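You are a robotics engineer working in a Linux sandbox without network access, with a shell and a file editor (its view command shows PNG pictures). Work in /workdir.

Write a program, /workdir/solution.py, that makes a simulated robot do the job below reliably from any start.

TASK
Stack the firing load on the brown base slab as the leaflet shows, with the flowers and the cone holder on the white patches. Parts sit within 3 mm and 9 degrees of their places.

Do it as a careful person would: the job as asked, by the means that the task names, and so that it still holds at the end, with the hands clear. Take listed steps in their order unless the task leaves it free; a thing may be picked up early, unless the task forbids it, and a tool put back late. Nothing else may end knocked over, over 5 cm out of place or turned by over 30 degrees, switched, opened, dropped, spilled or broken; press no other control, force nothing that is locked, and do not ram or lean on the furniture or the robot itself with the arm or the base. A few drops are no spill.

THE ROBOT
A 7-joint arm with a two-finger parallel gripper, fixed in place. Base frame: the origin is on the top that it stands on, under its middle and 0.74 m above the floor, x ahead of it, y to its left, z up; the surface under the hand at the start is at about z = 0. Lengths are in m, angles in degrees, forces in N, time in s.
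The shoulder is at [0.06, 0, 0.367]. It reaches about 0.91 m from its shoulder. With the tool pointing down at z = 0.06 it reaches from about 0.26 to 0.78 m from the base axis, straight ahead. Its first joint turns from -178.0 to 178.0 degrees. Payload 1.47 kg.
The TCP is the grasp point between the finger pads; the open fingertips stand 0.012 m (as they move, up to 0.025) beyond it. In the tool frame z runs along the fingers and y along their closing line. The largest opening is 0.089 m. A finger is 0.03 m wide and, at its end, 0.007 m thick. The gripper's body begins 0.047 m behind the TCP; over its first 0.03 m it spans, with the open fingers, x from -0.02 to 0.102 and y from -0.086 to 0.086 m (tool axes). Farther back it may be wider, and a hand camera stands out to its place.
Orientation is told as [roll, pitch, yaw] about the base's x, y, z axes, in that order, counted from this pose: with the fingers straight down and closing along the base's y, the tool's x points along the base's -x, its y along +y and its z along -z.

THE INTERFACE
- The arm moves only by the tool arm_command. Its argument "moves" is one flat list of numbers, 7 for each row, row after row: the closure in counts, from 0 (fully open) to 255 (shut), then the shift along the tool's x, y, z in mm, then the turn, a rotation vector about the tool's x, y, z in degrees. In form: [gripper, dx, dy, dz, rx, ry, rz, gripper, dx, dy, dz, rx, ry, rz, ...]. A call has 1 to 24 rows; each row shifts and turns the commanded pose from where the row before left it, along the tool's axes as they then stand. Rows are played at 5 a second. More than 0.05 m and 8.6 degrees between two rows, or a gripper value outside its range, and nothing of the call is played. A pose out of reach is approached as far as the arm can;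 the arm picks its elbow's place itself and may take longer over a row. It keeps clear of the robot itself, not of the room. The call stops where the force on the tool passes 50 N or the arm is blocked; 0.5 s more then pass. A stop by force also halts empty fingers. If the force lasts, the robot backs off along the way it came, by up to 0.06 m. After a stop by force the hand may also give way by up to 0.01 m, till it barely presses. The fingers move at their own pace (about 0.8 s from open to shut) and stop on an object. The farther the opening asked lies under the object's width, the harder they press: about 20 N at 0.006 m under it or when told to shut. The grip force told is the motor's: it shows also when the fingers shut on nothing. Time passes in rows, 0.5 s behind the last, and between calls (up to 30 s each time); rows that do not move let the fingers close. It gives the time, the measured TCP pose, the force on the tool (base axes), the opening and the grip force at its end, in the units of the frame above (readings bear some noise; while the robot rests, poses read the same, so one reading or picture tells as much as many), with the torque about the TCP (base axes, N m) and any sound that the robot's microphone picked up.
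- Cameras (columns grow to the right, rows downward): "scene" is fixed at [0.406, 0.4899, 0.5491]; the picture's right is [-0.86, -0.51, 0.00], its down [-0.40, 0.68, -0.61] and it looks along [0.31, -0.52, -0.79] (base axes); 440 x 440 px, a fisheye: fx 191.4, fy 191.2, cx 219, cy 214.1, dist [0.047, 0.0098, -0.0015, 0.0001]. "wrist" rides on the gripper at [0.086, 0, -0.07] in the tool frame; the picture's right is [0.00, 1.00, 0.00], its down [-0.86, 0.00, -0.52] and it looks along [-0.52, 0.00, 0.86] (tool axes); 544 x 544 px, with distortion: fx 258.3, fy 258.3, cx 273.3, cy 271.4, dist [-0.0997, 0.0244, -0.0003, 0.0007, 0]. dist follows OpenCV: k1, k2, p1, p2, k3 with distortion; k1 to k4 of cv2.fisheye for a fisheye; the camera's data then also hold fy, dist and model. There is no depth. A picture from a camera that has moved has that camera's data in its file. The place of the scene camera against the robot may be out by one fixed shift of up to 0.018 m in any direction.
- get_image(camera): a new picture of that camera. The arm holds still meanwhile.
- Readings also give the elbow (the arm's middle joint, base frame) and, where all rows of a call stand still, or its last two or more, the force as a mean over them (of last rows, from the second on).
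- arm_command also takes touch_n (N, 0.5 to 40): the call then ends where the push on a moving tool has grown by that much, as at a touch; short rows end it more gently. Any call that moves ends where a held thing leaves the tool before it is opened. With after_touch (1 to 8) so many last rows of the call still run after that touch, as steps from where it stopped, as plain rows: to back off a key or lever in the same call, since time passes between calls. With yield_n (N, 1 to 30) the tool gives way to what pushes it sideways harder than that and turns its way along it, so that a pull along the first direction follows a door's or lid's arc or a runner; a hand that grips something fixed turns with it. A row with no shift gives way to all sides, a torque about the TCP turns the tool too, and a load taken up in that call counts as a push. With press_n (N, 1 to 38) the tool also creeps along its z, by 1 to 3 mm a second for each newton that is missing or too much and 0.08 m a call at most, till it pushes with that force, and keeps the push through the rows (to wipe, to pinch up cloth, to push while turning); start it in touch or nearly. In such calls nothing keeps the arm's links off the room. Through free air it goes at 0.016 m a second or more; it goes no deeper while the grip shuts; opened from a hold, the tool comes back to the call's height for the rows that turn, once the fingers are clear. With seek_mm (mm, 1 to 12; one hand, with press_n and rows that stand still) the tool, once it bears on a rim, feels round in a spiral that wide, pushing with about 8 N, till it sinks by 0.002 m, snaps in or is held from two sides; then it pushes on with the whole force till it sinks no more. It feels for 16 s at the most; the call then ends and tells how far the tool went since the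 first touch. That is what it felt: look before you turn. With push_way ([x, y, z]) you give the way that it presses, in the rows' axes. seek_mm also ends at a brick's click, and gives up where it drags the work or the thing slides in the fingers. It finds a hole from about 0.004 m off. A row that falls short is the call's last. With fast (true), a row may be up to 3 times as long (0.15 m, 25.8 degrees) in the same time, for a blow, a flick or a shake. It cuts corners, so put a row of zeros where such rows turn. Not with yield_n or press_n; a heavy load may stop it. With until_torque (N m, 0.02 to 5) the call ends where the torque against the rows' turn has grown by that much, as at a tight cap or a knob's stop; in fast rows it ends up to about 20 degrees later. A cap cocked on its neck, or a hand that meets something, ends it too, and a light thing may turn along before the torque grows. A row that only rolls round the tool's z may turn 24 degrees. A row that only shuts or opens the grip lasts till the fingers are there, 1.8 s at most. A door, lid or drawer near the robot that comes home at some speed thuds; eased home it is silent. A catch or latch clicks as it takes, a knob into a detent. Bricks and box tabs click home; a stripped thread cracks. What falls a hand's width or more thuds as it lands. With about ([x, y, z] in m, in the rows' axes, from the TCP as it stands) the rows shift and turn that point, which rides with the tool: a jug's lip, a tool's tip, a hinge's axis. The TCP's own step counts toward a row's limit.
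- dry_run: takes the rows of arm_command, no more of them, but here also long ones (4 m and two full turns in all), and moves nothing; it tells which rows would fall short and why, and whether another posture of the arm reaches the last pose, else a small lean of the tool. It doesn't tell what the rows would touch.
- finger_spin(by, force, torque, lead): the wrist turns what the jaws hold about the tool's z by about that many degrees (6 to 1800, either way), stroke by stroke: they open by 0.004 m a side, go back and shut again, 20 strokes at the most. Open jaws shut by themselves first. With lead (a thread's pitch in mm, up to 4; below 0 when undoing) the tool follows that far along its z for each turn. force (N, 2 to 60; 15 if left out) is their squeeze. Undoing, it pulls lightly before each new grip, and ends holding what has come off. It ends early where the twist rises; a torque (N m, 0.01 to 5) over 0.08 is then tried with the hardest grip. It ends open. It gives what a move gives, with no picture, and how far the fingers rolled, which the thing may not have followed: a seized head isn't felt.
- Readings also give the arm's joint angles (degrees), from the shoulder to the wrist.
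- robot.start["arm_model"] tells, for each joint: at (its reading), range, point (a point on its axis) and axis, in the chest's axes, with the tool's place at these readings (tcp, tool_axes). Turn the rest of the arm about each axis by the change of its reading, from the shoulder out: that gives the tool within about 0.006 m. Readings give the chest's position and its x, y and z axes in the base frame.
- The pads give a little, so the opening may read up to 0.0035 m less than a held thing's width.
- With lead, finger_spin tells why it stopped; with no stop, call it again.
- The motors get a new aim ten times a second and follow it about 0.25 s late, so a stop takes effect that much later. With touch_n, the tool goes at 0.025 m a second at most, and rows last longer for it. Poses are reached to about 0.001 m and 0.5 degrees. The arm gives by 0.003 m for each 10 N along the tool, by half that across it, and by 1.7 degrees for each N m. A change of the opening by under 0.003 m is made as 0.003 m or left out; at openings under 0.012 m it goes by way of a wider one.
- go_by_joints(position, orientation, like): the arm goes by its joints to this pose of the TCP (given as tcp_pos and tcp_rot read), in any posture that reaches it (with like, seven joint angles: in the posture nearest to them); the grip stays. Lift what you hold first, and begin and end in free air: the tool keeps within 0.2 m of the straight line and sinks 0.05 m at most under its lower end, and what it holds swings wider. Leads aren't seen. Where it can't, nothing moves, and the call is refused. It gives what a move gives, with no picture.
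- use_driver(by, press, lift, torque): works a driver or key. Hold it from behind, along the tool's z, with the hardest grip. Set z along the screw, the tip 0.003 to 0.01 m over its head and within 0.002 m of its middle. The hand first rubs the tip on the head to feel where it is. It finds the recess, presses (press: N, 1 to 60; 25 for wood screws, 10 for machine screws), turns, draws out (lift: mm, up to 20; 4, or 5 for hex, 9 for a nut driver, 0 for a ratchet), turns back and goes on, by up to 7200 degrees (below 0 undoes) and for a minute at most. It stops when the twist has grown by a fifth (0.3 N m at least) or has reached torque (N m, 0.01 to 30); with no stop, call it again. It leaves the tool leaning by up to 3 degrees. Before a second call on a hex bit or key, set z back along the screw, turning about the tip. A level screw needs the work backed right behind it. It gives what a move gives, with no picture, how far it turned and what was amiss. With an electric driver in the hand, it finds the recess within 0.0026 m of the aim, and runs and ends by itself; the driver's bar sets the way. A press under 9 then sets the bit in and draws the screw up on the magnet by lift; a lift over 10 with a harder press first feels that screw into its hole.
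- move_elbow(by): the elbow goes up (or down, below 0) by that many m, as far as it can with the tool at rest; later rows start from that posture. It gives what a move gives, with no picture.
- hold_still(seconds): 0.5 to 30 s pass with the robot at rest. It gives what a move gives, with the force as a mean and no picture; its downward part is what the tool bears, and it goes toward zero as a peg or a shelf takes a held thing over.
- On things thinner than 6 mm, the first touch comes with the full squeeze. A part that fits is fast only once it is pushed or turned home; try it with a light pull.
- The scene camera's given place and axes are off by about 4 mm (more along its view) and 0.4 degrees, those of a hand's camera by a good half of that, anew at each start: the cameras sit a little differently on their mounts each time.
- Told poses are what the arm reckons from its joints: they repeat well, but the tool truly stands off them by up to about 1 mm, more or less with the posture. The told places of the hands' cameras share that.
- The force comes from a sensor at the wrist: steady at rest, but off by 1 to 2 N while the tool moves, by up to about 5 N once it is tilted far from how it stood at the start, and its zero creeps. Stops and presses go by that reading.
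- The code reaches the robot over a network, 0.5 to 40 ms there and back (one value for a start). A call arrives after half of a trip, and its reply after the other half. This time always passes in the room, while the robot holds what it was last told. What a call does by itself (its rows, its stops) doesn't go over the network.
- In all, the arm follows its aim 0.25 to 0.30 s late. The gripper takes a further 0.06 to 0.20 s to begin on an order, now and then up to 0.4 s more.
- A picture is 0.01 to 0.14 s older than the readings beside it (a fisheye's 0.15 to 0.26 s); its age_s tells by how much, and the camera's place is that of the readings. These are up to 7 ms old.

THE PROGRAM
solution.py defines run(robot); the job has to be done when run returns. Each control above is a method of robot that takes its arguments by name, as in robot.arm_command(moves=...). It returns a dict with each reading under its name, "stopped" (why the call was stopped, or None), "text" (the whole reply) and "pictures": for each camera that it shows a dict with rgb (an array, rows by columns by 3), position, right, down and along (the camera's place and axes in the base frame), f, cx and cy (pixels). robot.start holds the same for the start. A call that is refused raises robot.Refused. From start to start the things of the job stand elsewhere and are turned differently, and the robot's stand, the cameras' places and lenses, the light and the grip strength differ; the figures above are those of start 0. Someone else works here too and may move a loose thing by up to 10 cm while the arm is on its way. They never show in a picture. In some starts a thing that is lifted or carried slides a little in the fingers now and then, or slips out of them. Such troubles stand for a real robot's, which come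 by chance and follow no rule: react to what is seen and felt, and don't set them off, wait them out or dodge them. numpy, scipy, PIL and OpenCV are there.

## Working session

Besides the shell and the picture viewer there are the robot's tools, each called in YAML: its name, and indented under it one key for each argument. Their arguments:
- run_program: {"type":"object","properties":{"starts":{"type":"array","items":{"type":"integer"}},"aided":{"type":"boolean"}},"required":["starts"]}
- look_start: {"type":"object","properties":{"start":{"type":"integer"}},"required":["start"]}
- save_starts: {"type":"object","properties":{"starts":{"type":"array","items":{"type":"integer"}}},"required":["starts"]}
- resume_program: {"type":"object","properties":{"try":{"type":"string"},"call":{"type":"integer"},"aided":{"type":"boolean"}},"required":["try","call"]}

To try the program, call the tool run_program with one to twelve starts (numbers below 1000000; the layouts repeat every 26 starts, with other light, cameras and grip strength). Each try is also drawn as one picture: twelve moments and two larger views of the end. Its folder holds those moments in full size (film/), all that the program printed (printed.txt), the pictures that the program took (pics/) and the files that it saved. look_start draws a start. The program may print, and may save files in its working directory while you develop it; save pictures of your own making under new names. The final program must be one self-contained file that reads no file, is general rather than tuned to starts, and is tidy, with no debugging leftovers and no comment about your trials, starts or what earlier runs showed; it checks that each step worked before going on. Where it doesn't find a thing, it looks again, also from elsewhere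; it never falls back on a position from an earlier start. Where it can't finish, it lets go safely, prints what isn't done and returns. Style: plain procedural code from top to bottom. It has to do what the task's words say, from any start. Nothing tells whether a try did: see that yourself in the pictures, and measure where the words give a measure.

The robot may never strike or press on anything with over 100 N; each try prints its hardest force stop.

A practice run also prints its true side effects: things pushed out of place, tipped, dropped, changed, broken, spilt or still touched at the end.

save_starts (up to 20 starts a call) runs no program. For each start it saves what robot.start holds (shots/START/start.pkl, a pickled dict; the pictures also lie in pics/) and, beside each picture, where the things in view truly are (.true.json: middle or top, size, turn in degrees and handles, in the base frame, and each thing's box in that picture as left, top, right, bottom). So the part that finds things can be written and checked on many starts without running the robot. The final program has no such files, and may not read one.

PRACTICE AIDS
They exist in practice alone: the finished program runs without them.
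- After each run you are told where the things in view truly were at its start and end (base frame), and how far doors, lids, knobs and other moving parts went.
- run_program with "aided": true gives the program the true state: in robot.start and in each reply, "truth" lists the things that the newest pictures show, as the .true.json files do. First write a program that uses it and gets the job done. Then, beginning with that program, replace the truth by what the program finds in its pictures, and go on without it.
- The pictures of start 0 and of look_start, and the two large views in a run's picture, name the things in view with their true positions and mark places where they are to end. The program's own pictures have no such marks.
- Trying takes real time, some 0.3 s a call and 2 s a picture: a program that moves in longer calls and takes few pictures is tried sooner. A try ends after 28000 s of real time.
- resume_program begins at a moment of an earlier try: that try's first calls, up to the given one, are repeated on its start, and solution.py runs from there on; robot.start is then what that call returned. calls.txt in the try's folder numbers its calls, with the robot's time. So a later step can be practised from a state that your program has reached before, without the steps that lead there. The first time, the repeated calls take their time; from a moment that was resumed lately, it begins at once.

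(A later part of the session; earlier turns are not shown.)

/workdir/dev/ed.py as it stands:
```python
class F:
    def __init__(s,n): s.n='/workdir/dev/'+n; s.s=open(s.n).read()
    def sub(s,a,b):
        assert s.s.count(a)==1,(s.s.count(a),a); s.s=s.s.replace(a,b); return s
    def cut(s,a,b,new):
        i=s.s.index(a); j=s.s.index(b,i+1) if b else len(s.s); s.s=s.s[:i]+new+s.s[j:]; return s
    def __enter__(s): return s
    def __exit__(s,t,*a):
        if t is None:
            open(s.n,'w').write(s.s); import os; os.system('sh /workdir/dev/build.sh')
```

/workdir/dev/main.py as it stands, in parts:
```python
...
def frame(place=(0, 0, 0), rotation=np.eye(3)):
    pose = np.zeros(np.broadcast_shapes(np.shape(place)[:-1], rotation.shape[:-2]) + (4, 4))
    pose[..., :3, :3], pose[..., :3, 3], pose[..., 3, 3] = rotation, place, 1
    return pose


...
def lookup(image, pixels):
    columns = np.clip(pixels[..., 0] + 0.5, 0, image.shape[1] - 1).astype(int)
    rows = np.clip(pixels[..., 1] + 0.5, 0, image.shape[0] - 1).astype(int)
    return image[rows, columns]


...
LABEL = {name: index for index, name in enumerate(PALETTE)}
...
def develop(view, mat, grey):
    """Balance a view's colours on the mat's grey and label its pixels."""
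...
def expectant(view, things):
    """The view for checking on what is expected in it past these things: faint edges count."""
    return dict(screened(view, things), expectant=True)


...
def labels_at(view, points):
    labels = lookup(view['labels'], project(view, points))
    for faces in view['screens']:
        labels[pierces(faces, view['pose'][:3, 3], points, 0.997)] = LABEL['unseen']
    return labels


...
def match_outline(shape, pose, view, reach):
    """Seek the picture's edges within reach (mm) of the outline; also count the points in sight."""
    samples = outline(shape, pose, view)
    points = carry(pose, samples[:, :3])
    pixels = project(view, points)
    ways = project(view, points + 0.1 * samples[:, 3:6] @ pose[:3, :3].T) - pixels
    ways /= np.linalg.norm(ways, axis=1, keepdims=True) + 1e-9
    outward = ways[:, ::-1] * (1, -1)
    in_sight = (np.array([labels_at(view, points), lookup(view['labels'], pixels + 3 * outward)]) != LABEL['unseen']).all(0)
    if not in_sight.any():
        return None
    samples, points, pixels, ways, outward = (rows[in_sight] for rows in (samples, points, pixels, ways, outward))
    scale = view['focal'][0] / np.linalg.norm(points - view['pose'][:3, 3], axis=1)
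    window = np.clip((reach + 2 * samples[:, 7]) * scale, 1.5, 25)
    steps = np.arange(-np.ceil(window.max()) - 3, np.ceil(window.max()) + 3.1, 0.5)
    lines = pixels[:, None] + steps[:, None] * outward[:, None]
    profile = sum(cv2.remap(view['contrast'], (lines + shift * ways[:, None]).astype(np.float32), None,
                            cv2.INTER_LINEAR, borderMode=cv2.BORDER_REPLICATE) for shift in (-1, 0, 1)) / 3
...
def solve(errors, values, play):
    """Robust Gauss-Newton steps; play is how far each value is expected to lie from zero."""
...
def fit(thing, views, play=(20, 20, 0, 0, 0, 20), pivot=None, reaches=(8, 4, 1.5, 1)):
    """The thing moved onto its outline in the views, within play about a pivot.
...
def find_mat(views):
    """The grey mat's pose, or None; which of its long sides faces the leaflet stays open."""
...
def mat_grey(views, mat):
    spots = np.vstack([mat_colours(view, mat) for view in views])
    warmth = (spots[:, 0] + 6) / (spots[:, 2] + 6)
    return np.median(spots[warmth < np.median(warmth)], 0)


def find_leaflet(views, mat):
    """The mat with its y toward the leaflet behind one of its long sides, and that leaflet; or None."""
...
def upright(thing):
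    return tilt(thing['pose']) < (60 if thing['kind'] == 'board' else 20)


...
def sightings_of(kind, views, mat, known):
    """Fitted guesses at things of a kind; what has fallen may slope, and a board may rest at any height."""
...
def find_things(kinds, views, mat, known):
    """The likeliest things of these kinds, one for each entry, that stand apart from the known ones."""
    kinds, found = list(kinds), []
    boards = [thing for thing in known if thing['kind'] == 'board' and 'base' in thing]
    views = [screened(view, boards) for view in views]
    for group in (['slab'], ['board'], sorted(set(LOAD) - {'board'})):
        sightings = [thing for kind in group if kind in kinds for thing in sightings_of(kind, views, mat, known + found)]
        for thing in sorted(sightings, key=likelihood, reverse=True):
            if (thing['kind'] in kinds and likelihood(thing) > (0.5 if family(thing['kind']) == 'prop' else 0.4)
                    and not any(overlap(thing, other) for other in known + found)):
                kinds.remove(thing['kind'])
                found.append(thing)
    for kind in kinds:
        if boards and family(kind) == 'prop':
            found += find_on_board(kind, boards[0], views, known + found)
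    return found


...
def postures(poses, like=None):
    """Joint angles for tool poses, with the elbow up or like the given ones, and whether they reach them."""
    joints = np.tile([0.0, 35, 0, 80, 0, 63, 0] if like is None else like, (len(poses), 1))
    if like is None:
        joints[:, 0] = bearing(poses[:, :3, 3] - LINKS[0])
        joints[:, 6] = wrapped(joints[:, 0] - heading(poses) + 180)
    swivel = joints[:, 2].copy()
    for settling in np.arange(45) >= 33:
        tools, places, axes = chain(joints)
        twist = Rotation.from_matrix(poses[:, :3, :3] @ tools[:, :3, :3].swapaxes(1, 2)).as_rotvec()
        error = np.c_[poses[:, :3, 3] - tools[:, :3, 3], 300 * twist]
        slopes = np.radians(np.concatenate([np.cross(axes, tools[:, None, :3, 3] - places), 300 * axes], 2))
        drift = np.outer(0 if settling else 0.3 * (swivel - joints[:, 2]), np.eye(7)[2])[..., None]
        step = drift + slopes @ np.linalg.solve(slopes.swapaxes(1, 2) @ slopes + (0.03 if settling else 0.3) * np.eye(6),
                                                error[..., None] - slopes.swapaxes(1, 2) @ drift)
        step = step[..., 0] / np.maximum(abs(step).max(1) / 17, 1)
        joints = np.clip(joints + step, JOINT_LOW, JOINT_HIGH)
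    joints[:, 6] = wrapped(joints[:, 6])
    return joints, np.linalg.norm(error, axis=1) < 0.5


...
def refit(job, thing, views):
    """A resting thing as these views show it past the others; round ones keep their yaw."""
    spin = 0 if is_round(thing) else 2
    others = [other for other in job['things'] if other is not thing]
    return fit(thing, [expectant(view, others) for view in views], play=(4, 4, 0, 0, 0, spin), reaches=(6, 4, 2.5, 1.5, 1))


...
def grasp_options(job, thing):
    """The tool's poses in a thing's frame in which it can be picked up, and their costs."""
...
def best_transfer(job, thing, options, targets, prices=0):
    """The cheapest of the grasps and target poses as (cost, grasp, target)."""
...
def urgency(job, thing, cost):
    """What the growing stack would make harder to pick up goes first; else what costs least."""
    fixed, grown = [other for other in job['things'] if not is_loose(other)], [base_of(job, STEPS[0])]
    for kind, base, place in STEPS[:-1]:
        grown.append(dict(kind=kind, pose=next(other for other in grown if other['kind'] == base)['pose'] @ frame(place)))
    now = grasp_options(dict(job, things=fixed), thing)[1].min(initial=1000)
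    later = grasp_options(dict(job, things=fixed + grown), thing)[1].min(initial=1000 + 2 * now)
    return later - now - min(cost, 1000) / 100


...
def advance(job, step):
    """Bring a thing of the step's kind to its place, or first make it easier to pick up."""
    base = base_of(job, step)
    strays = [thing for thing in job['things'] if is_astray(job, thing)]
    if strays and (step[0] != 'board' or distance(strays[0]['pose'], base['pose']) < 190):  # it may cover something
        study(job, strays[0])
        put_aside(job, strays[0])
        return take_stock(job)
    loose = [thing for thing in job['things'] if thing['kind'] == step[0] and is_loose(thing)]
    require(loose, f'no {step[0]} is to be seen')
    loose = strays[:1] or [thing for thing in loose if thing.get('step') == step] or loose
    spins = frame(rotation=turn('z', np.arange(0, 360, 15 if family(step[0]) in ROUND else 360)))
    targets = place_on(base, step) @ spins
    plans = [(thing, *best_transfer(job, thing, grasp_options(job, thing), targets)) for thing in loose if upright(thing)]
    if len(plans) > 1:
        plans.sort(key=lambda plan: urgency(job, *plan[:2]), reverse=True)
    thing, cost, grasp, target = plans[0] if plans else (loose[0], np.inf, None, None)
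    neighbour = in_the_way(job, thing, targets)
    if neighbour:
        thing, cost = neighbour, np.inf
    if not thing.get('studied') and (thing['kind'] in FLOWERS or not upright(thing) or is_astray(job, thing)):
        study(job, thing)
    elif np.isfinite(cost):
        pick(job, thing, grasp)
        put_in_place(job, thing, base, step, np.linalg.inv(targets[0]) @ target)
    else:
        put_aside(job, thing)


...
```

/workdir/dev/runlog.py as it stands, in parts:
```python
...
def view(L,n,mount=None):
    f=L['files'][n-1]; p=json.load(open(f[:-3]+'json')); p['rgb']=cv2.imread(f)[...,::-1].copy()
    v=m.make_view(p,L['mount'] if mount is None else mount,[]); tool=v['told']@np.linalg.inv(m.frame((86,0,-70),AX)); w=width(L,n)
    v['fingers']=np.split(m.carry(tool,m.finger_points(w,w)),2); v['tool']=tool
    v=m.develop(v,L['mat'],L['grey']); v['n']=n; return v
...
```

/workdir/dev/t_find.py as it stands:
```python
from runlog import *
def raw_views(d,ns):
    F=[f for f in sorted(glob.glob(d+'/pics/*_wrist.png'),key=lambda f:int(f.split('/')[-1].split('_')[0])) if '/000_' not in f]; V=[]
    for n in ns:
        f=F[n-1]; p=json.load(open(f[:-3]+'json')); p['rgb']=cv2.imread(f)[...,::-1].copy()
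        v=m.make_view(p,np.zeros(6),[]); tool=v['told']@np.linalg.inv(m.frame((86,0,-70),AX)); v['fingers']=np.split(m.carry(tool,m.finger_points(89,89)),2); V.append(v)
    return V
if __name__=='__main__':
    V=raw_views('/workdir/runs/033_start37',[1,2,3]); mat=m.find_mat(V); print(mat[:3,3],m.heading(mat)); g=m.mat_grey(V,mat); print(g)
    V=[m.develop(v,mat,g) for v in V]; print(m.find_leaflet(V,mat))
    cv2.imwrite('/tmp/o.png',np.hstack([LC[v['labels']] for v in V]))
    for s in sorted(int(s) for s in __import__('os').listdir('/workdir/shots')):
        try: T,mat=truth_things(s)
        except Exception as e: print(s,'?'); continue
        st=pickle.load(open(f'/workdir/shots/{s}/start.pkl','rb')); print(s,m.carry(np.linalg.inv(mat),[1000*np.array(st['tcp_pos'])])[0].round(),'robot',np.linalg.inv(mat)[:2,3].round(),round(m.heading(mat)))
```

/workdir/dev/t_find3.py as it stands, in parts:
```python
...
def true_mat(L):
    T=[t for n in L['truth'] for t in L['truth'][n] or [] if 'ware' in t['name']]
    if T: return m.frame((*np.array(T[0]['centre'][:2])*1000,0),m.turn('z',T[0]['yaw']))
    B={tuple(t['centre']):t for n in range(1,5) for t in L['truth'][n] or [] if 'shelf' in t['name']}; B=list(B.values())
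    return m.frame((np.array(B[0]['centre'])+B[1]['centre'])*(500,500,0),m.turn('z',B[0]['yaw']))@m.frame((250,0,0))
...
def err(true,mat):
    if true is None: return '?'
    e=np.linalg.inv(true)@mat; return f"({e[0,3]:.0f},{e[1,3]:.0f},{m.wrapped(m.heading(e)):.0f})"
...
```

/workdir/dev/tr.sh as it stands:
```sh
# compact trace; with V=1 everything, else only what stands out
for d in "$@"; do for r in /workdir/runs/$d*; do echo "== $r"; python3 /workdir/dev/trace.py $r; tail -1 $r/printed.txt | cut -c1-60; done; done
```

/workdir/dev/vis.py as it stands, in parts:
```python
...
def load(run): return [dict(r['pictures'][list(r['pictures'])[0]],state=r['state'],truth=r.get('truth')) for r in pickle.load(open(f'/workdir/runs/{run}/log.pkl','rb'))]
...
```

```bash
cd /workdir/dev; cat > /tmp/e.py <<'E'
from ed import F
with F('p2_vision.py') as f:
    f.sub("""    in_sight = (np.array([labels_at(view, points), lookup(view['labels'], pixels + 3 * outward)]) != LABEL['unseen']).all(0)
""","""    beyond = lookup(view['labels'], pixels + 3 * outward)
    in_sight = (labels_at(view, points) != LABEL['unseen']) & (beyond != LABEL['unseen'])
""")
    f.sub("""        sightings = [thing for kind in group if kind in kinds for thing in sightings_of(kind, views, mat, known + found)]
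""","""        sightings = [thing for kind in group if kind in kinds
                     for thing in sightings_of(kind, views, mat, known + found)]
""")
with F('p3_arm.py') as f:
    f.sub("""        step = drift + slopes @ np.linalg.solve(slopes.swapaxes(1, 2) @ slopes + (0.03 if settling else 0.3) * np.eye(6),
                                                error[..., None] - slopes.swapaxes(1, 2) @ drift)
""","""        damped = slopes.swapaxes(1, 2) @ slopes + (0.03 if settling else 0.3) * np.eye(6)
        step = drift + slopes @ np.linalg.solve(damped, error[..., None] - slopes.swapaxes(1, 2) @ drift)
""")
with F('p4_look.py') as f:
    f.sub("""    others = [other for other in job['things'] if other is not thing]
    return fit(thing, [expectant(view, others) for view in views], play=(4, 4, 0, 0, 0, spin), reaches=(6, 4, 2.5, 1.5, 1))
""","""    views = [expectant(view, [other for other in job['things'] if other is not thing]) for view in views]
    return fit(thing, views, play=(4, 4, 0, 0, 0, spin), reaches=(6, 4, 2.5, 1.5, 1))
""")
with F('p5_job.py') as f:
    f.sub("""        grown.append(dict(kind=kind, pose=next(other for other in grown if other['kind'] == base)['pose'] @ frame(place)))
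""","""        below = next(other for other in grown if other['kind'] == base)
        grown.append(dict(kind=kind, pose=below['pose'] @ frame(place)))
""")
    f.sub("""    plans = [(thing, *best_transfer(job, thing, grasp_options(job, thing), targets)) for thing in loose if upright(thing)]
""","""    plans = [(thing, *best_transfer(job, thing, grasp_options(job, thing), targets))
             for thing in loose if upright(thing)]
""")
E
PYTHONPATH=. python /tmp/e.py; awk 'length>120' main.py; python -c "import main"; cat ../solution.py; ls HALT 2>/dev/null
```

```text
import sys; sys.path.insert(0,'/workdir/dev'); import wrap; from wrap import run
```

run_program:
  starts: [38,42,5246,5231,5238,5273,5261,5232,5271,5204]
  aided: true

```text
start 38: the program ran to its end; ended at 684 s after 460 calls; force stops 0; side effects: none; picture: runs/041_start38/film.png
truly, at the start (base frame, m): kiln base slab middle [0.543, 0.004, 0.026], turned 136.0 degrees; tall kiln prop middle [0.322, 0.112, 0.056], turned 5.0 degrees; tall kiln prop middle [0.239, 0.13, 0.056], turned -57.0 degrees; tall kiln prop middle [0.292, 0.329, 0.056], turned -118.0 degrees; kiln shelf board middle [0.794, -0.096, 0.029], turned 136.0 degrees; short kiln prop middle [0.466, -0.076, 0.047], turned -9.0 degrees; short kiln prop middle [0.331, 0.241, 0.047], turned -165.0 degrees; short kiln prop middle [0.261, 0.246, 0.047], turned 103.0 degrees; kiln shelf board middle [0.68, -0.214, 0.029], turned 136.0 degrees; unfired rose middle [0.387, 0.225, 0.03], turned 136.0 degrees; unfired dahlia middle [0.338, 0.372, 0.028], turned 149.0 degrees; unfired peony middle [0.163, 0.2, 0.03], turned -128.0 degrees; cone holder middle [0.699, 0.025, 0.02], turned 105.0 degrees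; green firing cone middle [0.405, 0.322, 0.041], turned 136.0 degrees; blue firing cone middle [0.455, 0.273, 0.041], turned 136.0 degrees
truly, at the end (base frame, m): kiln base slab middle [0.543, 0.004, 0.026], turned 136.0 degrees; tall kiln prop middle [0.524, 0.087, 0.074], turned 45.0 degrees; kiln shelf board middle [0.542, 0.003, 0.166], turned 136.0 degrees; short kiln prop middle [0.508, -0.032, 0.144], turned 82.0 degrees; short kiln prop middle [0.627, -0.012, 0.144], turned -124.0 degrees; short kiln prop middle [0.523, 0.087, 0.144], turned -179.0 degrees; kiln shelf board middle [0.543, 0.004, 0.105], turned 136.0 degrees; unfired rose middle [0.483, 0.022, 0.048], turned -107.0 degrees; unfired peony middle [0.493, 0.028, 0.127], turned -66.0 degrees; cone holder middle [0.573, 0.034, 0.038], turned 136.0 degrees; blue firing cone middle [0.551, 0.054, 0.063], turned 136.0 degrees; kiln ware board middle [0.557, 0.018, 0.012], turned 136.0 degrees; firing load leaflet middle [0.38, -0.22, 0.133], turned 135.0 degrees
calls 460 pics 87 1138s {'arm_command': 511, 'go_by_joints': 192, 'hold_still': 87, 'get_image': 67}

start 42: the program ran to its end; ended at 823 s after 521 calls; force stops 0; side effects: none; picture: runs/041_start42/film.png
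truly, at the start (base frame, m): kiln base slab middle [0.429, 0.432, 0.026], turned 179.0 degrees; tall kiln prop middle [0.336, 0.602, 0.056], turned 12.0 degrees; tall kiln prop middle [0.053, 0.578, 0.056], turned -44.0 degrees; tall kiln prop middle [0.134, 0.343, 0.056], turned 29.0 degrees; kiln shelf board middle [0.68, 0.533, 0.029], turned 179.0 degrees; short kiln prop middle [0.227, 0.321, 0.047], turned -80.0 degrees; short kiln prop middle [0.022, 0.467, 0.047], turned 68.0 degrees; short kiln prop middle [0.043, 0.419, 0.047], turned 73.0 degrees; kiln shelf board middle [0.678, 0.368, 0.029], turned 179.0 degrees; unfired rose middle [0.164, 0.486, 0.03], turned 179.0 degrees; unfired dahlia middle [0.079, 0.486, 0.028], turned 179.0 degrees; unfired peony middle [0.268, 0.511, 0.03], turned -82.0 degrees; cone holder middle [0.456, 0.551, 0.02], turned -163.0 degrees; green firing cone middle [0.11, 0.568, 0.041], turned 179.0 degrees; white firing cone middle [0.25, 0.567, 0.041], turned 179.0 degrees; blue firing cone middle [0.18, 0.568, 0.041], turned 179.0 degrees
truly, at the end (base frame, m): kiln base slab middle [0.429, 0.433, 0.026], turned 179.0 degrees; tall kiln prop middle [0.358, 0.481, 0.074], turned 17.0 degrees; tall kiln prop middle [0.502, 0.479, 0.074], turned 42.0 degrees; kiln shelf board middle [0.429, 0.432, 0.105], turned 179.0 degrees; short kiln prop middle [0.429, 0.383, 0.144], turned -53.0 degrees; short kiln prop middle [0.502, 0.48, 0.144], turned -132.0 degrees; short kiln prop middle [0.357, 0.481, 0.144], turned 66.0 degrees; kiln shelf board middle [0.429, 0.433, 0.166], turned 180.0 degrees; unfired rose middle [0.373, 0.406, 0.048], turned 166.0 degrees; unfired peony middle [0.374, 0.415, 0.127], turned -58.0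 degrees; cone holder middle [0.429, 0.476, 0.038], turned 180.0 degrees; blue firing cone middle [0.401, 0.475, 0.063], turned 180.0 degrees; kiln ware board middle [0.429, 0.452, 0.012], turned 179.0 degrees; firing load leaflet middle [0.423, 0.163, 0.133], turned 179.0 degrees
Setback: the holder slipped out of the fingers
Setback: the peony is not where it was seen
calls 521 pics 105 1275s {'arm_command': 492, 'go_by_joints': 261, 'hold_still': 109, 'get_image': 80}

start 5246: the program ran to its end; ended at 848 s after 535 calls; force stops 0; side effects: none; picture: runs/041_start5246/film.png
truly, at the start (base frame, m): kiln base slab middle [0.612, -0.067, 0.026], turned 135.0 degrees; tall kiln prop middle [0.606, 0.192, 0.056], turned 2.0 degrees; tall kiln prop middle [0.491, 0.299, 0.056], turned -159.0 degrees; tall kiln prop middle [0.254, 0.146, 0.056], turned -175.0 degrees; kiln shelf board middle [0.861, -0.171, 0.029], turned 135.0 degrees; short kiln prop middle [0.445, -0.088, 0.047], turned 142.0 degrees; short kiln prop middle [0.361, 0.103, 0.047], turned 13.0 degrees; short kiln prop middle [0.314, 0.069, 0.047], turned 21.0 degrees; kiln shelf board middle [0.745, -0.288, 0.029], turned 135.0 degrees; unfired rose middle [0.46, 0.157, 0.03], turned 135.0 degrees; unfired dahlia middle [0.416, 0.31, 0.028], turned 39.0 degrees; unfired peony middle [0.41, 0.05, 0.03], turned -172.0 degrees; cone holder middle [0.704, 0.025, 0.02], turned 135.0 degrees; green firing cone middle [0.479, 0.253, 0.041], turned 135.0 degrees; white firing cone middle [0.578, 0.154, 0.041], turned 135.0 degrees; blue firing cone middle [0.529, 0.204, 0.041], turned 135.0 degrees
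truly, at the end (base frame, m): kiln base slab middle [0.612, -0.067, 0.026], turned 135.0 degrees; tall kiln prop middle [0.594, 0.017, 0.074], turned -93.0 degrees; kiln shelf board middle [0.612, -0.067, 0.105], turned 135.0 degrees; short kiln prop middle [0.576, -0.102, 0.144], turned 29.0 degrees; short kiln prop middle [0.696, -0.084, 0.144], turned 0.0 degrees; short kiln prop middle [0.594, 0.017, 0.144], turned 14.0 degrees; kiln shelf board middle [0.612, -0.067, 0.166], turned 135.0 degrees; unfired rose middle [0.551, -0.048, 0.048], turned -90.0 degrees; unfired peony middle [0.562, -0.042, 0.127], turned -57.0 degrees; cone holder middle [0.641, -0.036, 0.038], turned 136.0 degrees; blue firing cone middle [0.62, -0.016, 0.063], turned 137.0 degrees; kiln ware board middle [0.626, -0.053, 0.012], turned 135.0 degrees; firing load leaflet middle [0.406, -0.246, 0.133], turned 136.0 degrees
Setback: the holder is not where it was seen
calls 535 pics 107 1375s {'arm_command': 516, 'go_by_joints': 287, 'hold_still': 111, 'get_image': 99}

start 5231: the program ran to its end; ended at 279 s after 167 calls; force stops 0; side effects: none; picture: runs/041_start5231/film.png
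truly, at the start (base frame, m): kiln base slab middle [0.54, 0.008, 0.026], turned 134.0 degrees; tall kiln prop middle [0.352, 0.157, 0.056], turned 3.0 degrees; tall kiln prop middle [0.183, 0.206, 0.056], turned 120.0 degrees; tall kiln prop middle [0.221, 0.187, 0.056], turned 134.0 degrees; kiln shelf board middle [0.787, -0.1, 0.029], turned 134.0 degrees; short kiln prop middle [0.206, 0.091, 0.012], turned 135.0 degrees; short kiln prop middle [0.306, 0.206, 0.047], turned 65.0 degrees; short kiln prop middle [0.275, 0.239, 0.047], turned 134.0 degrees; kiln shelf board middle [0.669, -0.215, 0.029], turned 134.0 degrees; unfired rose middle [0.392, 0.234, 0.03], turned 134.0 degrees; unfired dahlia middle [0.357, 0.374, 0.028], turned 159.0 degrees; unfired peony middle [0.428, -0.038, 0.03], turned -32.0 degrees; cone holder middle [0.667, 0.057, 0.02], turned 168.0 degrees; green firing cone middle [0.413, 0.331, 0.041], turned 134.0 degrees; white firing cone middle [0.51, 0.23, 0.041], turned 134.0 degrees; blue firing cone middle [0.462, 0.28, 0.041], turned 134.0 degrees
truly, at the end (base frame, m): kiln base slab middle [0.54, 0.008, 0.026], turned 134.0 degrees; tall kiln prop middle [0.352, 0.157, 0.056], turned 3.0 degrees; tall kiln prop middle [0.183, 0.206, 0.056], turned 120.0 degrees; tall kiln prop middle [0.221, 0.187, 0.056], turned 134.0 degrees; kiln shelf board middle [0.787, -0.1, 0.029], turned 134.0 degrees; short kiln prop middle [0.206, 0.091, 0.012], turned 135.0 degrees; short kiln prop middle [0.306, 0.206, 0.047], turned 65.0 degrees; short kiln prop middle [0.275, 0.239, 0.047], turned 134.0 degrees; kiln shelf board middle [0.669, -0.215, 0.029], turned 134.0 degrees; unfired rose middle [0.392, 0.234, 0.03], turned 134.0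 degrees; unfired dahlia middle [0.357, 0.374, 0.028], turned 159.0 degrees; unfired peony middle [0.428, -0.038, 0.03], turned -32.0 degrees; cone holder middle [0.667, 0.057, 0.02], turned 168.0 degrees; green firing cone middle [0.413, 0.331, 0.041], turned 134.0 degrees; white firing cone middle [0.51, 0.23, 0.041], turned 134.0 degrees; blue firing cone middle [0.462, 0.28, 0.041], turned 134.0 degrees
Setback: the mat and the leaflet are not to be seen
Setback: the mat and the leaflet are not to be seen
Setback: the mat and the leaflet are not to be seen
calls 167 pics 54 454s {'arm_command': 9, 'go_by_joints': 168, 'hold_still': 54, 'get_image': 47}

start 5238: the program ran to its end; ended at 659 s after 440 calls; force stops 0; side effects: none; picture: runs/041_start5238/film.png
truly, at the start (base frame, m): kiln base slab middle [0.543, 0.004, 0.026], turned 136.0 degrees; tall kiln prop middle [0.322, 0.112, 0.056], turned 5.0 degrees; tall kiln prop middle [0.239, 0.13, 0.056], turned -57.0 degrees; tall kiln prop middle [0.292, 0.329, 0.056], turned -118.0 degrees; kiln shelf board middle [0.794, -0.096, 0.029], turned 136.0 degrees; short kiln prop middle [0.466, -0.076, 0.047], turned -9.0 degrees; short kiln prop middle [0.331, 0.241, 0.047], turned -165.0 degrees; short kiln prop middle [0.261, 0.246, 0.047], turned 103.0 degrees; kiln shelf board middle [0.68, -0.214, 0.029], turned 136.0 degrees; unfired rose middle [0.387, 0.225, 0.03], turned 136.0 degrees; unfired dahlia middle [0.338, 0.372, 0.028], turned 149.0 degrees; unfired peony middle [0.163, 0.2, 0.03], turned -128.0 degrees; cone holder middle [0.699, 0.025, 0.02], turned 105.0 degrees; green firing cone middle [0.405, 0.322, 0.041], turned 136.0 degrees; white firing cone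 middle [0.505, 0.224, 0.041], turned 136.0 degrees; blue firing cone middle [0.455, 0.273, 0.041], turned 136.0 degrees
truly, at the end (base frame, m): kiln base slab middle [0.543, 0.004, 0.026], turned 136.0 degrees; tall kiln prop middle [0.524, 0.088, 0.074], turned 61.0 degrees; kiln shelf board middle [0.543, 0.003, 0.166], turned 136.0 degrees; short kiln prop middle [0.508, -0.032, 0.144], turned 83.0 degrees; short kiln prop middle [0.627, -0.013, 0.144], turned -125.0 degrees; short kiln prop middle [0.524, 0.087, 0.144], turned 178.0 degrees; kiln shelf board middle [0.543, 0.004, 0.105], turned 136.0 degrees; unfired rose middle [0.484, 0.022, 0.048], turned 135.0 degrees; unfired peony middle [0.492, 0.028, 0.127], turned -122.0 degrees; cone holder middle [0.572, 0.034, 0.038], turned 136.0 degrees; blue firing cone middle [0.551, 0.054, 0.063], turned 136.0 degrees; kiln ware board middle [0.557, 0.018, 0.012], turned 136.0 degrees; firing load leaflet middle [0.38, -0.22, 0.133], turned 135.0 degrees
calls 440 pics 84 1111s {'arm_command': 476, 'go_by_joints': 185, 'hold_still': 89, 'get_image': 67}

start 5273: the program ran to its end; ended at 673 s after 458 calls; force stops 0; side effects: none; picture: runs/041_start5273/film.png
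truly, at the start (base frame, m): kiln base slab middle [0.605, -0.061, 0.026], turned 136.0 degrees; tall kiln prop middle [0.404, 0.027, 0.056], turned -63.0 degrees; tall kiln prop middle [0.344, 0.131, 0.056], turned 169.0 degrees; tall kiln prop middle [0.295, 0.081, 0.056], turned -124.0 degrees; kiln shelf board middle [0.856, -0.161, 0.029], turned 136.0 degrees; short kiln prop middle [0.456, -0.085, 0.047], turned 155.0 degrees; short kiln prop middle [0.521, 0.252, 0.047], turned -52.0 degrees; short kiln prop middle [0.326, 0.2, 0.047], turned 8.0 degrees; kiln shelf board middle [0.741, -0.28, 0.029], turned 136.0 degrees; unfired rose middle [0.45, 0.16, 0.03], turned 136.0 degrees; unfired dahlia middle [0.401, 0.237, 0.028], turned 31.0 degrees; unfired peony middle [0.55, 0.106, 0.03], turned -32.0 degrees; cone holder middle [0.756, -0.025, 0.02], turned -150.0 degrees; green firing cone middle [0.468, 0.257, 0.041], turned 136.0 degrees; white firing cone middle [0.569, 0.16, 0.041], turned 136.0 degrees; blue firing cone middle [0.518, 0.208, 0.041], turned 136.0 degrees
truly, at the end (base frame, m): kiln base slab middle [0.605, -0.061, 0.026], turned 136.0 degrees; tall kiln prop middle [0.57, -0.097, 0.074], turned -64.0 degrees; kiln shelf board middle [0.605, -0.061, 0.105], turned 136.0 degrees; short kiln prop middle [0.571, -0.097, 0.144], turned -68.0 degrees; short kiln prop middle [0.69, -0.077, 0.144], turned 72.0 degrees; kiln shelf board middle [0.605, -0.061, 0.166], turned 136.0 degrees; cone holder middle [0.634, -0.03, 0.038], turned 137.0 degrees; blue firing cone middle [0.612, -0.01, 0.063], turned 137.0 degrees; kiln ware board middle [0.619, -0.047, 0.012], turned 136.0 degrees; firing load leaflet middle [0.425, -0.254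, 0.133], turned 135.0 degrees
calls 458 pics 84 1122s {'arm_command': 488, 'go_by_joints': 186, 'hold_still': 85, 'get_image': 70}

start 5261: the program ran to its end; ended at 744 s after 500 calls; force stops 0; side effects: none; picture: runs/041_start5261/film.png
truly, at the start (base frame, m): kiln base slab middle [0.43, -0.421, 0.026], turned 90.0 degrees; tall kiln prop middle [0.601, -0.226, 0.056], turned -66.0 degrees; tall kiln prop middle [0.326, -0.028, 0.056], turned -124.0 degrees; tall kiln prop middle [0.36, -0.112, 0.056], turned -96.0 degrees; kiln shelf board middle [0.533, -0.671, 0.029], turned 90.0 degrees; short kiln prop middle [0.299, -0.317, 0.047], turned -95.0 degrees; short kiln prop middle [0.601, -0.151, 0.047], turned -111.0 degrees; short kiln prop middle [0.392, -0.052, 0.047], turned -99.0 degrees; kiln shelf board middle [0.368, -0.671, 0.029], turned 90.0 degrees; unfired rose middle [0.606, -0.029, 0.03], turned 90.0 degrees; unfired dahlia middle [0.464, -0.081, 0.028], turned 114.0 degrees; unfired peony middle [0.516, -0.002, 0.03], turned -45.0 degrees; cone holder middle [0.559, -0.501, 0.02], turned -47.0 degrees; white firing cone middle [0.563, -0.241, 0.041], turned 90.0 degrees; blue firing cone middle [0.563, -0.171, 0.041], turned 90.0 degrees; firing load leaflet middle [0.17, -0.43, 0.133], turned 90.0 degrees
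truly, at the end (base frame, m): kiln base slab middle [0.43, -0.421, 0.026], turned 90.0 degrees; kiln shelf board middle [0.43, -0.422, 0.105], turned 90.0 degrees; short kiln prop middle [0.477, -0.494, 0.144], turned 74.0 degrees; short kiln prop middle [0.38, -0.422, 0.144], turned 116.0 degrees; kiln shelf board middle [0.43, -0.422, 0.166], turned 90.0 degrees; cone holder middle [0.472, -0.421, 0.038], turned 90.0 degrees; blue firing cone middle [0.472, -0.392, 0.063], turned 90.0 degrees; kiln ware board middle [0.45, -0.421, 0.012], turned 90.0 degrees; firing load leaflet middle [0.17, -0.43, 0.133], turned 90.0 degrees
calls 500 pics 91 1246s {'arm_command': 548, 'go_by_joints': 204, 'hold_still': 98, 'get_image': 70}

start 5232: the program ran to its end; ended at 829 s after 556 calls; force stops 0; side effects: none; picture: runs/041_start5232/film.png
truly, at the start (base frame, m): kiln base slab middle [0.593, -0.042, 0.026], turned -58.0 degrees; tall kiln prop middle [0.438, -0.075, 0.056], turned -60.0 degrees; tall kiln prop middle [0.491, 0.294, 0.056], turned -136.0 degrees; tall kiln prop middle [0.372, 0.266, 0.056], turned -163.0 degrees; kiln shelf board middle [0.861, -0.171, 0.029], turned 135.0 degrees; short kiln prop middle [0.709, -0.143, 0.047], turned -137.0 degrees; short kiln prop middle [0.331, 0.112, 0.047], turned -15.0 degrees; short kiln prop middle [0.414, 0.3, 0.047], turned 156.0 degrees; kiln shelf board middle [0.745, -0.288, 0.029], turned 135.0 degrees; unfired rose middle [0.475, 0.177, 0.03], turned 31.0 degrees; unfired dahlia middle [0.298, 0.193, 0.028], turned 9.0 degrees; unfired peony middle [0.431, 0.059, 0.03], turned -19.0 degrees; cone holder middle [0.717, -0.001, 0.02], turned -46.0 degrees; green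 firing cone middle [0.479, 0.253, 0.041], turned 135.0 degrees; white firing cone middle [0.578, 0.154, 0.041], turned 135.0 degrees; blue firing cone middle [0.529, 0.204, 0.041], turned 135.0 degrees
truly, at the end (base frame, m): kiln base slab middle [0.593, -0.042, 0.026], turned -58.0 degrees; tall kiln prop middle [0.514, -0.006, 0.074], turned 112.0 degrees; kiln shelf board middle [0.592, -0.042, 0.105], turned -57.0 degrees; short kiln prop middle [0.514, -0.006, 0.144], turned 131.0 degrees; short kiln prop middle [0.634, -0.015, 0.144], turned -34.0 degrees; kiln shelf board middle [0.592, -0.041, 0.166], turned -57.0 degrees; unfired rose middle [0.644, -0.074, 0.048], turned -121.0 degrees; unfired dahlia middle [0.579, 0.013, 0.125], turned 179.0 degrees; unfired peony middle [0.636, -0.079, 0.127], turned 154.0 degrees; cone holder middle [0.556, -0.065, 0.038], turned -58.0 degrees; blue firing cone middle [0.572, -0.089, 0.063], turned -57.0 degrees; kiln ware board middle [0.626, -0.053, 0.012], turned 135.0 degrees; firing load leaflet middle [0.477, -0.315, 0.133], turned 132.0 degrees
calls 556 pics 104 1332s {'arm_command': 599, 'go_by_joints': 245, 'hold_still': 109, 'get_image': 78}

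start 5271: the program ran to its end; ended at 789 s after 482 calls; force stops 0; side effects: none; picture: runs/041_start5271/film.png
truly, at the start (base frame, m): kiln base slab middle [0.625, -0.08, 0.026], turned 156.0 degrees; tall kiln prop middle [0.44, 0.072, 0.056], turned 24.0 degrees; tall kiln prop middle [0.338, 0.06, 0.056], turned -158.0 degrees; tall kiln prop middle [0.399, 0.151, 0.056], turned -127.0 degrees; kiln shelf board middle [0.867, -0.173, 0.029], turned 134.0 degrees; short kiln prop middle [0.669, 0.111, 0.047], turned 62.0 degrees; short kiln prop middle [0.384, 0.081, 0.047], turned -175.0 degrees; short kiln prop middle [0.32, 0.192, 0.047], turned -123.0 degrees; kiln shelf board middle [0.749, -0.289, 0.029], turned 134.0 degrees; unfired rose middle [0.436, 0.321, 0.03], turned -159.0 degrees; unfired dahlia middle [0.447, 0.181, 0.028], turned -56.0 degrees; unfired peony middle [0.512, 0.086, 0.03], turned -144.0 degrees; cone holder middle [0.711, 0.024, 0.02], turned 134.0 degrees; white firing cone middle [0.587, 0.154, 0.041], turned 134.0 degrees; blue firing cone middle [0.538, 0.204, 0.041], turned 134.0 degrees; firing load leaflet middle [0.43, -0.273, 0.133], turned 139.0 degrees
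truly, at the end (base frame, m): kiln base slab middle [0.625, -0.08, 0.026], turned 156.0 degrees; tall kiln prop middle [0.71, -0.067, 0.074], turned 32.0 degrees; tall kiln prop middle [0.579, -0.008, 0.074], turned 164.0 degrees; tall kiln prop middle [0.605, -0.126, 0.074], turned -99.0 degrees; kiln shelf board middle [0.626, -0.081, 0.105], turned 156.0 degrees; short kiln prop middle [0.669, 0.111, 0.047], turned 62.0 degrees; short kiln prop middle [0.384, 0.081, 0.047], turned -175.0 degrees; short kiln prop middle [0.32, 0.192, 0.047], turned -123.0 degrees; kiln shelf board middle [0.749, -0.289, 0.029], turned 134.0 degrees; unfired rose middle [0.563, -0.083, 0.048], turned -146.0 degrees; unfired dahlia middle [0.669, -0.118, 0.125], turned -52.0 degrees; unfired peony middle [0.491, -0.04, 0.029], turned 8.0 degrees; cone holder middle [0.643, -0.042, 0.038], turned 156.0 degrees; kiln ware board middle [0.633, -0.053, 0.012], turned 134.0 degrees; firing load leaflet middle [0.43, -0.273, 0.133], turned 139.0 degrees
Setback: the peony slipped out of the fingers
Setback: the peony is not where it was seen
Setback: the peony is not where it was seen
Setback: the peony is not where it was seen
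calls 482 pics 103 1244s {'arm_command': 393, 'go_by_joints': 294, 'hold_still': 95, 'get_image': 79}

start 5204: the program ran to its end; ended at 747 s after 506 calls; force stops 0; side effects: none; picture: runs/041_start5204/film.png
truly, at the start (base frame, m): kiln base slab middle [0.448, -0.341, 0.026], turned 91.0 degrees; tall kiln prop middle [0.569, -0.195, 0.056], turned 166.0 degrees; tall kiln prop middle [0.384, -0.036, 0.056], turned 171.0 degrees; tall kiln prop middle [0.317, 0.063, 0.056], turned 22.0 degrees; kiln shelf board middle [0.556, -0.589, 0.029], turned 91.0 degrees; short kiln prop middle [0.255, -0.074, 0.012], turned 92.0 degrees; short kiln prop middle [0.494, 0.061, 0.047], turned 179.0 degrees; short kiln prop middle [0.455, 0.051, 0.047], turned -3.0 degrees; kiln shelf board middle [0.391, -0.592, 0.029], turned 91.0 degrees; unfired rose middle [0.455, -0.045, 0.03], turned -94.0 degrees; unfired dahlia middle [0.571, 0.042, 0.028], turned -111.0 degrees; unfired peony middle [0.322, -0.4, 0.03], turned 174.0 degrees; cone holder middle [0.569, -0.431, 0.02], turned 60.0 degrees; green firing cone middle [0.575, -0.018, 0.041], turned 91.0 degrees; white firing cone middle [0.577, -0.158, 0.041], turned 91.0 degrees; blue firing cone middle [0.576, -0.088, 0.041], turned 91.0 degrees
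truly, at the end (base frame, m): kiln base slab middle [0.448, -0.341, 0.026], turned 91.0 degrees; tall kiln prop middle [0.398, -0.341, 0.074], turned 155.0 degrees; kiln shelf board middle [0.448, -0.341, 0.105], turned 91.0 degrees; short kiln prop middle [0.398, -0.342, 0.144], turned -101.0 degrees; short kiln prop middle [0.496, -0.412, 0.144], turned 52.0 degrees; kiln shelf board middle [0.448, -0.341, 0.166], turned 91.0 degrees; unfired rose middle [0.419, -0.287, 0.048], turned -71.0 degrees; unfired peony middle [0.428, -0.288, 0.127], turned 158.0 degrees; cone holder middle [0.491, -0.341, 0.038], turned 90.0 degrees; blue firing cone middle [0.49, -0.312, 0.063], turned 90.0 degrees; kiln ware board middle [0.468, -0.34, 0.012], turned 91.0 degrees; firing load leaflet middle [0.179, -0.345, 0.133], turned 91.0 degrees
calls 506 pics 92 1185s {'arm_command': 525, 'go_by_joints': 211, 'hold_still': 96, 'get_image': 69}
```

```bash
cd /workdir/dev; python score.py 041 | cut -c1-170; sh tr.sh 041_start5271 041_start42 041_start5246 041_start5232 | cut -c1-250; cat > /tmp/t.py <<'E'
import sys; sys.path.insert(0,'/workdir/dev')
from t_find3 import *
d='/workdir/runs/041_start5231'; L=pickle.load(open(d+'/log.pkl','rb')); true=true_mat(L)
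V=raw_views(d,[1,2,3,4,5,6]); mat=m.find_mat(V[:4]); print(mat is not None and err(true,mat)); mat=m.find_mat(V); print(mat is not None and err(true,mat))
g=m.mat_grey(V,true); print(g); W=[m.develop(v,true,g) for v in V]
for X in (W[:4],W[4:]):
    fx=m.find_leaflet(X,true); print(fx and (err(true,fx[1]['pose']),fx[1]['support']))
cv2.imwrite('/tmp/o.png',cv2.resize(np.vstack([np.hstack([v['rgb'][:450,:,::-1].astype(np.uint8) for v in W]),np.hstack([LC[v['labels']][:450] for v in W])]),None,fx=.6,fy=.6,interpolation=cv2.INTER_AREA))
E
python /tmp/t.py
```

```text
041_start38 ro 1.0 ho 0.8 gr 0.2 wh 0.0 bl 0.3 ta 0.7 ta 0.6 ta 0.8 bo 0.0 da 0.9 pe 1.5 sh 0.3 sh 0.5 sh 1.2 bo 1.4
041_start42 ro 0.8 ho 1.1 gr 0.7 wh 0.5 bl 0.5 ta 0.6 ta 0.5 ta 0.5 bo 1.0 da 0.9 pe 1.0 sh 0.6 sh 0.9 sh 0.6 bo 0.0
041_start5204 ro 0.5 ho 1.3 gr 1.0 wh 0.8 bl 1.1 ta 0.9 ta 0.3 ta 0.4 bo 0.0 da 1.2 pe 1.2 sh 0.1 sh 0.3 sh 1.3 bo 0.0
041_start5232 ro 2.1 ho 1.6 gr 1.2 wh 1.7 bl 1.2 ta 1.3 ta 0.9 ta 0.7 bo 1.0 da 0.5 pe 1.4 sh 1.3 sh 0.9 sh 1.2 bo 1.4
041_start5238 ro 0.2 ho 0.3 gr 0.2 wh 1.1 bl 0.3 ta 0.2 ta 0.8 ta 0.1 bo 0.0 da 1.3 pe 0.8 sh 0.2 sh 0.7 sh 0.9 bo 1.0
041_start5246 ro 2.4 ho 1.7 gr 2.2 wh 1.7 bl 1.6y2 ta 0.9 ta 1.0 ta 0.7 bo 0.0 da 0.2 pe 1.0 sh 0.5 sh 1.0 sh 0.7 bo 0.0
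041_start5261 ro 1.5 ho 0.1 gr 0.2 wh 0.3 bl 0.3 ta 0.1 ta 0.3 ta 0.3 bo 1.0 da 1.3 pe 1.5 sh 0.9 sh 1.2 sh 1.2 bo 1.0
041_start5271 ro 0.4 ho 0.9 gr 0.6 wh 1.0 bl 0.4 ta 0.5 ta 0.5 ta 0.6 bo 1.4 da 2.1 pe ?? sh ?? sh ?? sh ?? bo 1.0z-14
041_start5273 ro 0.7 ho 0.9 gr 1.3 wh 1.5 bl 1.6 ta 0.2 ta 0.8 ta 0.9 bo 0.0 da 0.9 pe 0.8 sh 0.9 sh 0.8 sh 0.9 bo 0.0
== /workdir/runs/041_start5271
52 p16 mount [3.09, -0.25, 10.12, -0.02, 0.06, 0.02]
52 p16 survey 19
ro C ho gr wh bl C
179 p38 tall [399 150 56] y-229 p-0; gap 19.1 [0.6 0.1]; gap 27.9 [0.2 -0.3]; gap 19.0 [-0.4 -0.1]
ta ta C
253 p49 board [867 -174 28] y-222 p-42; tall s0.75/24 [-0.1 -2.3]
da C pe
335 p65 STOP go_by_joints the held thing left the tool
335 p65 ## Setback: the peony slipped out of the fingers
355 p71 survey peony 0.43 19
C
370 p76 study peony s0.54 tilt 72
370 p76 peony [603 98 33] y51 p18 lying; SET DOWN [477.1 -37.4 12.] tilt 0; gap 3.8 [1.4 -0.4]; REQ ('hold_still', '', [0.4759, -0.0319, 0.1511], [0.0, -0.1, 0.2], 0.0619)
404 p81 ## Setback: the peony is not where it was seen
423 p87 survey peony 0.54 19
423 p87 CHECK REQ ('hold_still', '', [0.4876, -0.0348, 0.1509], [0.0, 0.2, 0.2], 0.0619)
443 p92 ## Setback: the peony is not where it was seen
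462 p98 survey peony 0.48 19
462 p98 CHECK REQ ('hold_still', '', [0.4903, -0.0368, 0.1508], [0.0, 0.1, 0.5], 0.0619)
482 p103 ## Setback: the peony is not where it was seen
calls 482 pics 103 1244s {'arm_command': 393, 'go_by_joints'
== /workdir/runs/041_start42
52 p16 mount [2.03, 1.36, 3.16, -0.04, -0.03, -0.08]
52 p16 survey 19
ro C ho
101 p25 STOP arm_command stopped in row 3: the held thing left the tool
101 p25 ## Setback: the holder slipped out of the fingers
121 p31 survey 19
C C ho gr wh bl C ta ta ta C
294 p60 board [680 533 28] y-173 p-42; hand s0.95 [-0.6 -0.3 -6.8] ry0.5
da
363 p73 peony [268 512 30] y-63 p-0; peony s0.00/26 [0. 0.]; REQ ('hold_still', '', [0.2679, 0.5116, 0.1035], [0.3, -0.1, 0.6], 0.0624)
368 p74 ## Setback: the peony is not where it was seen
387 p80 survey 19
C pe C sh sh sh C bo
calls 521 pics 105 1275s {'arm_command': 492, 'go_by_joints'
== /workdir/runs/041_start5246
52 p16 mount [-0.75, -0.5, 4.43, -0.08, 0.1, 0.08]
52 p16 survey 19
ro C
89 p24 holder [703 26 19] y-225 p-0; holder s0.21 [3.3 2.6]; REQ ('hold_still', '', [0.7038, 0.0252, 0.1054], [1.1, 0.2, -0.2], 0.036)
94 p25 ## Setback: the holder is not where it was seen
113 p31 survey 19
C
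137 p39 survey 19
ro C ho
193 p50 green [481 255 41] y-225 p12; off [-2.6 0.3]
214 p53 tall [606 193 56] y-115 p-0; SET DOWN [483.9 118.6 12.] tilt 0
wh bl C ta ta ta C
352 p74 board [861 -170 28] y-225 p-42;
367 p76 REFUSED go_by_joints it found no way there; nothing moved [-0.9 16.6 -0.3 126.3 -82. 27.9 116.7]
da pe C sh sh sh C bo
calls 535 pics 107 1375s {'arm_command': 516, 'go_by_joints'
== /workdir/runs/041_start5232
52 p16 mount [-0.45, -2.89, 3.7, 0.27, 0.23, -0.15]
52 p16 survey 19
ro C ro C ho
135 p32 tall [490 295 56] y-111 p-0; SET DOWN [419.4 181.8 12.] tilt 0; gap 29.1 [0.3 0.4]
gr wh bl C ho C ta ta ta C
321 p61 board [861 -169 28] y-225 p-54;
333 p62 REFUSED go_by_joints it found no way there; nothing moved [-40.2 50. 0.2 64.5 57.8 72.1 -107.7]
da pe C pe C pe C sh sh sh C
533 p100 board [744 -286 28] y-225 p-12; hand s0.90 [-1.3 -0.5 -1.1] ry5.3
calls 556 pics 104 1332s {'arm_command': 599, 'go_by_joints'
(9,-2,0)
(9,-2,0)
[131.5 122.  106. ]
('(-22,197,0)', np.float64(0.4721428571428571))
('(-24,200,0)', np.float64(0.19240506329113927))
```

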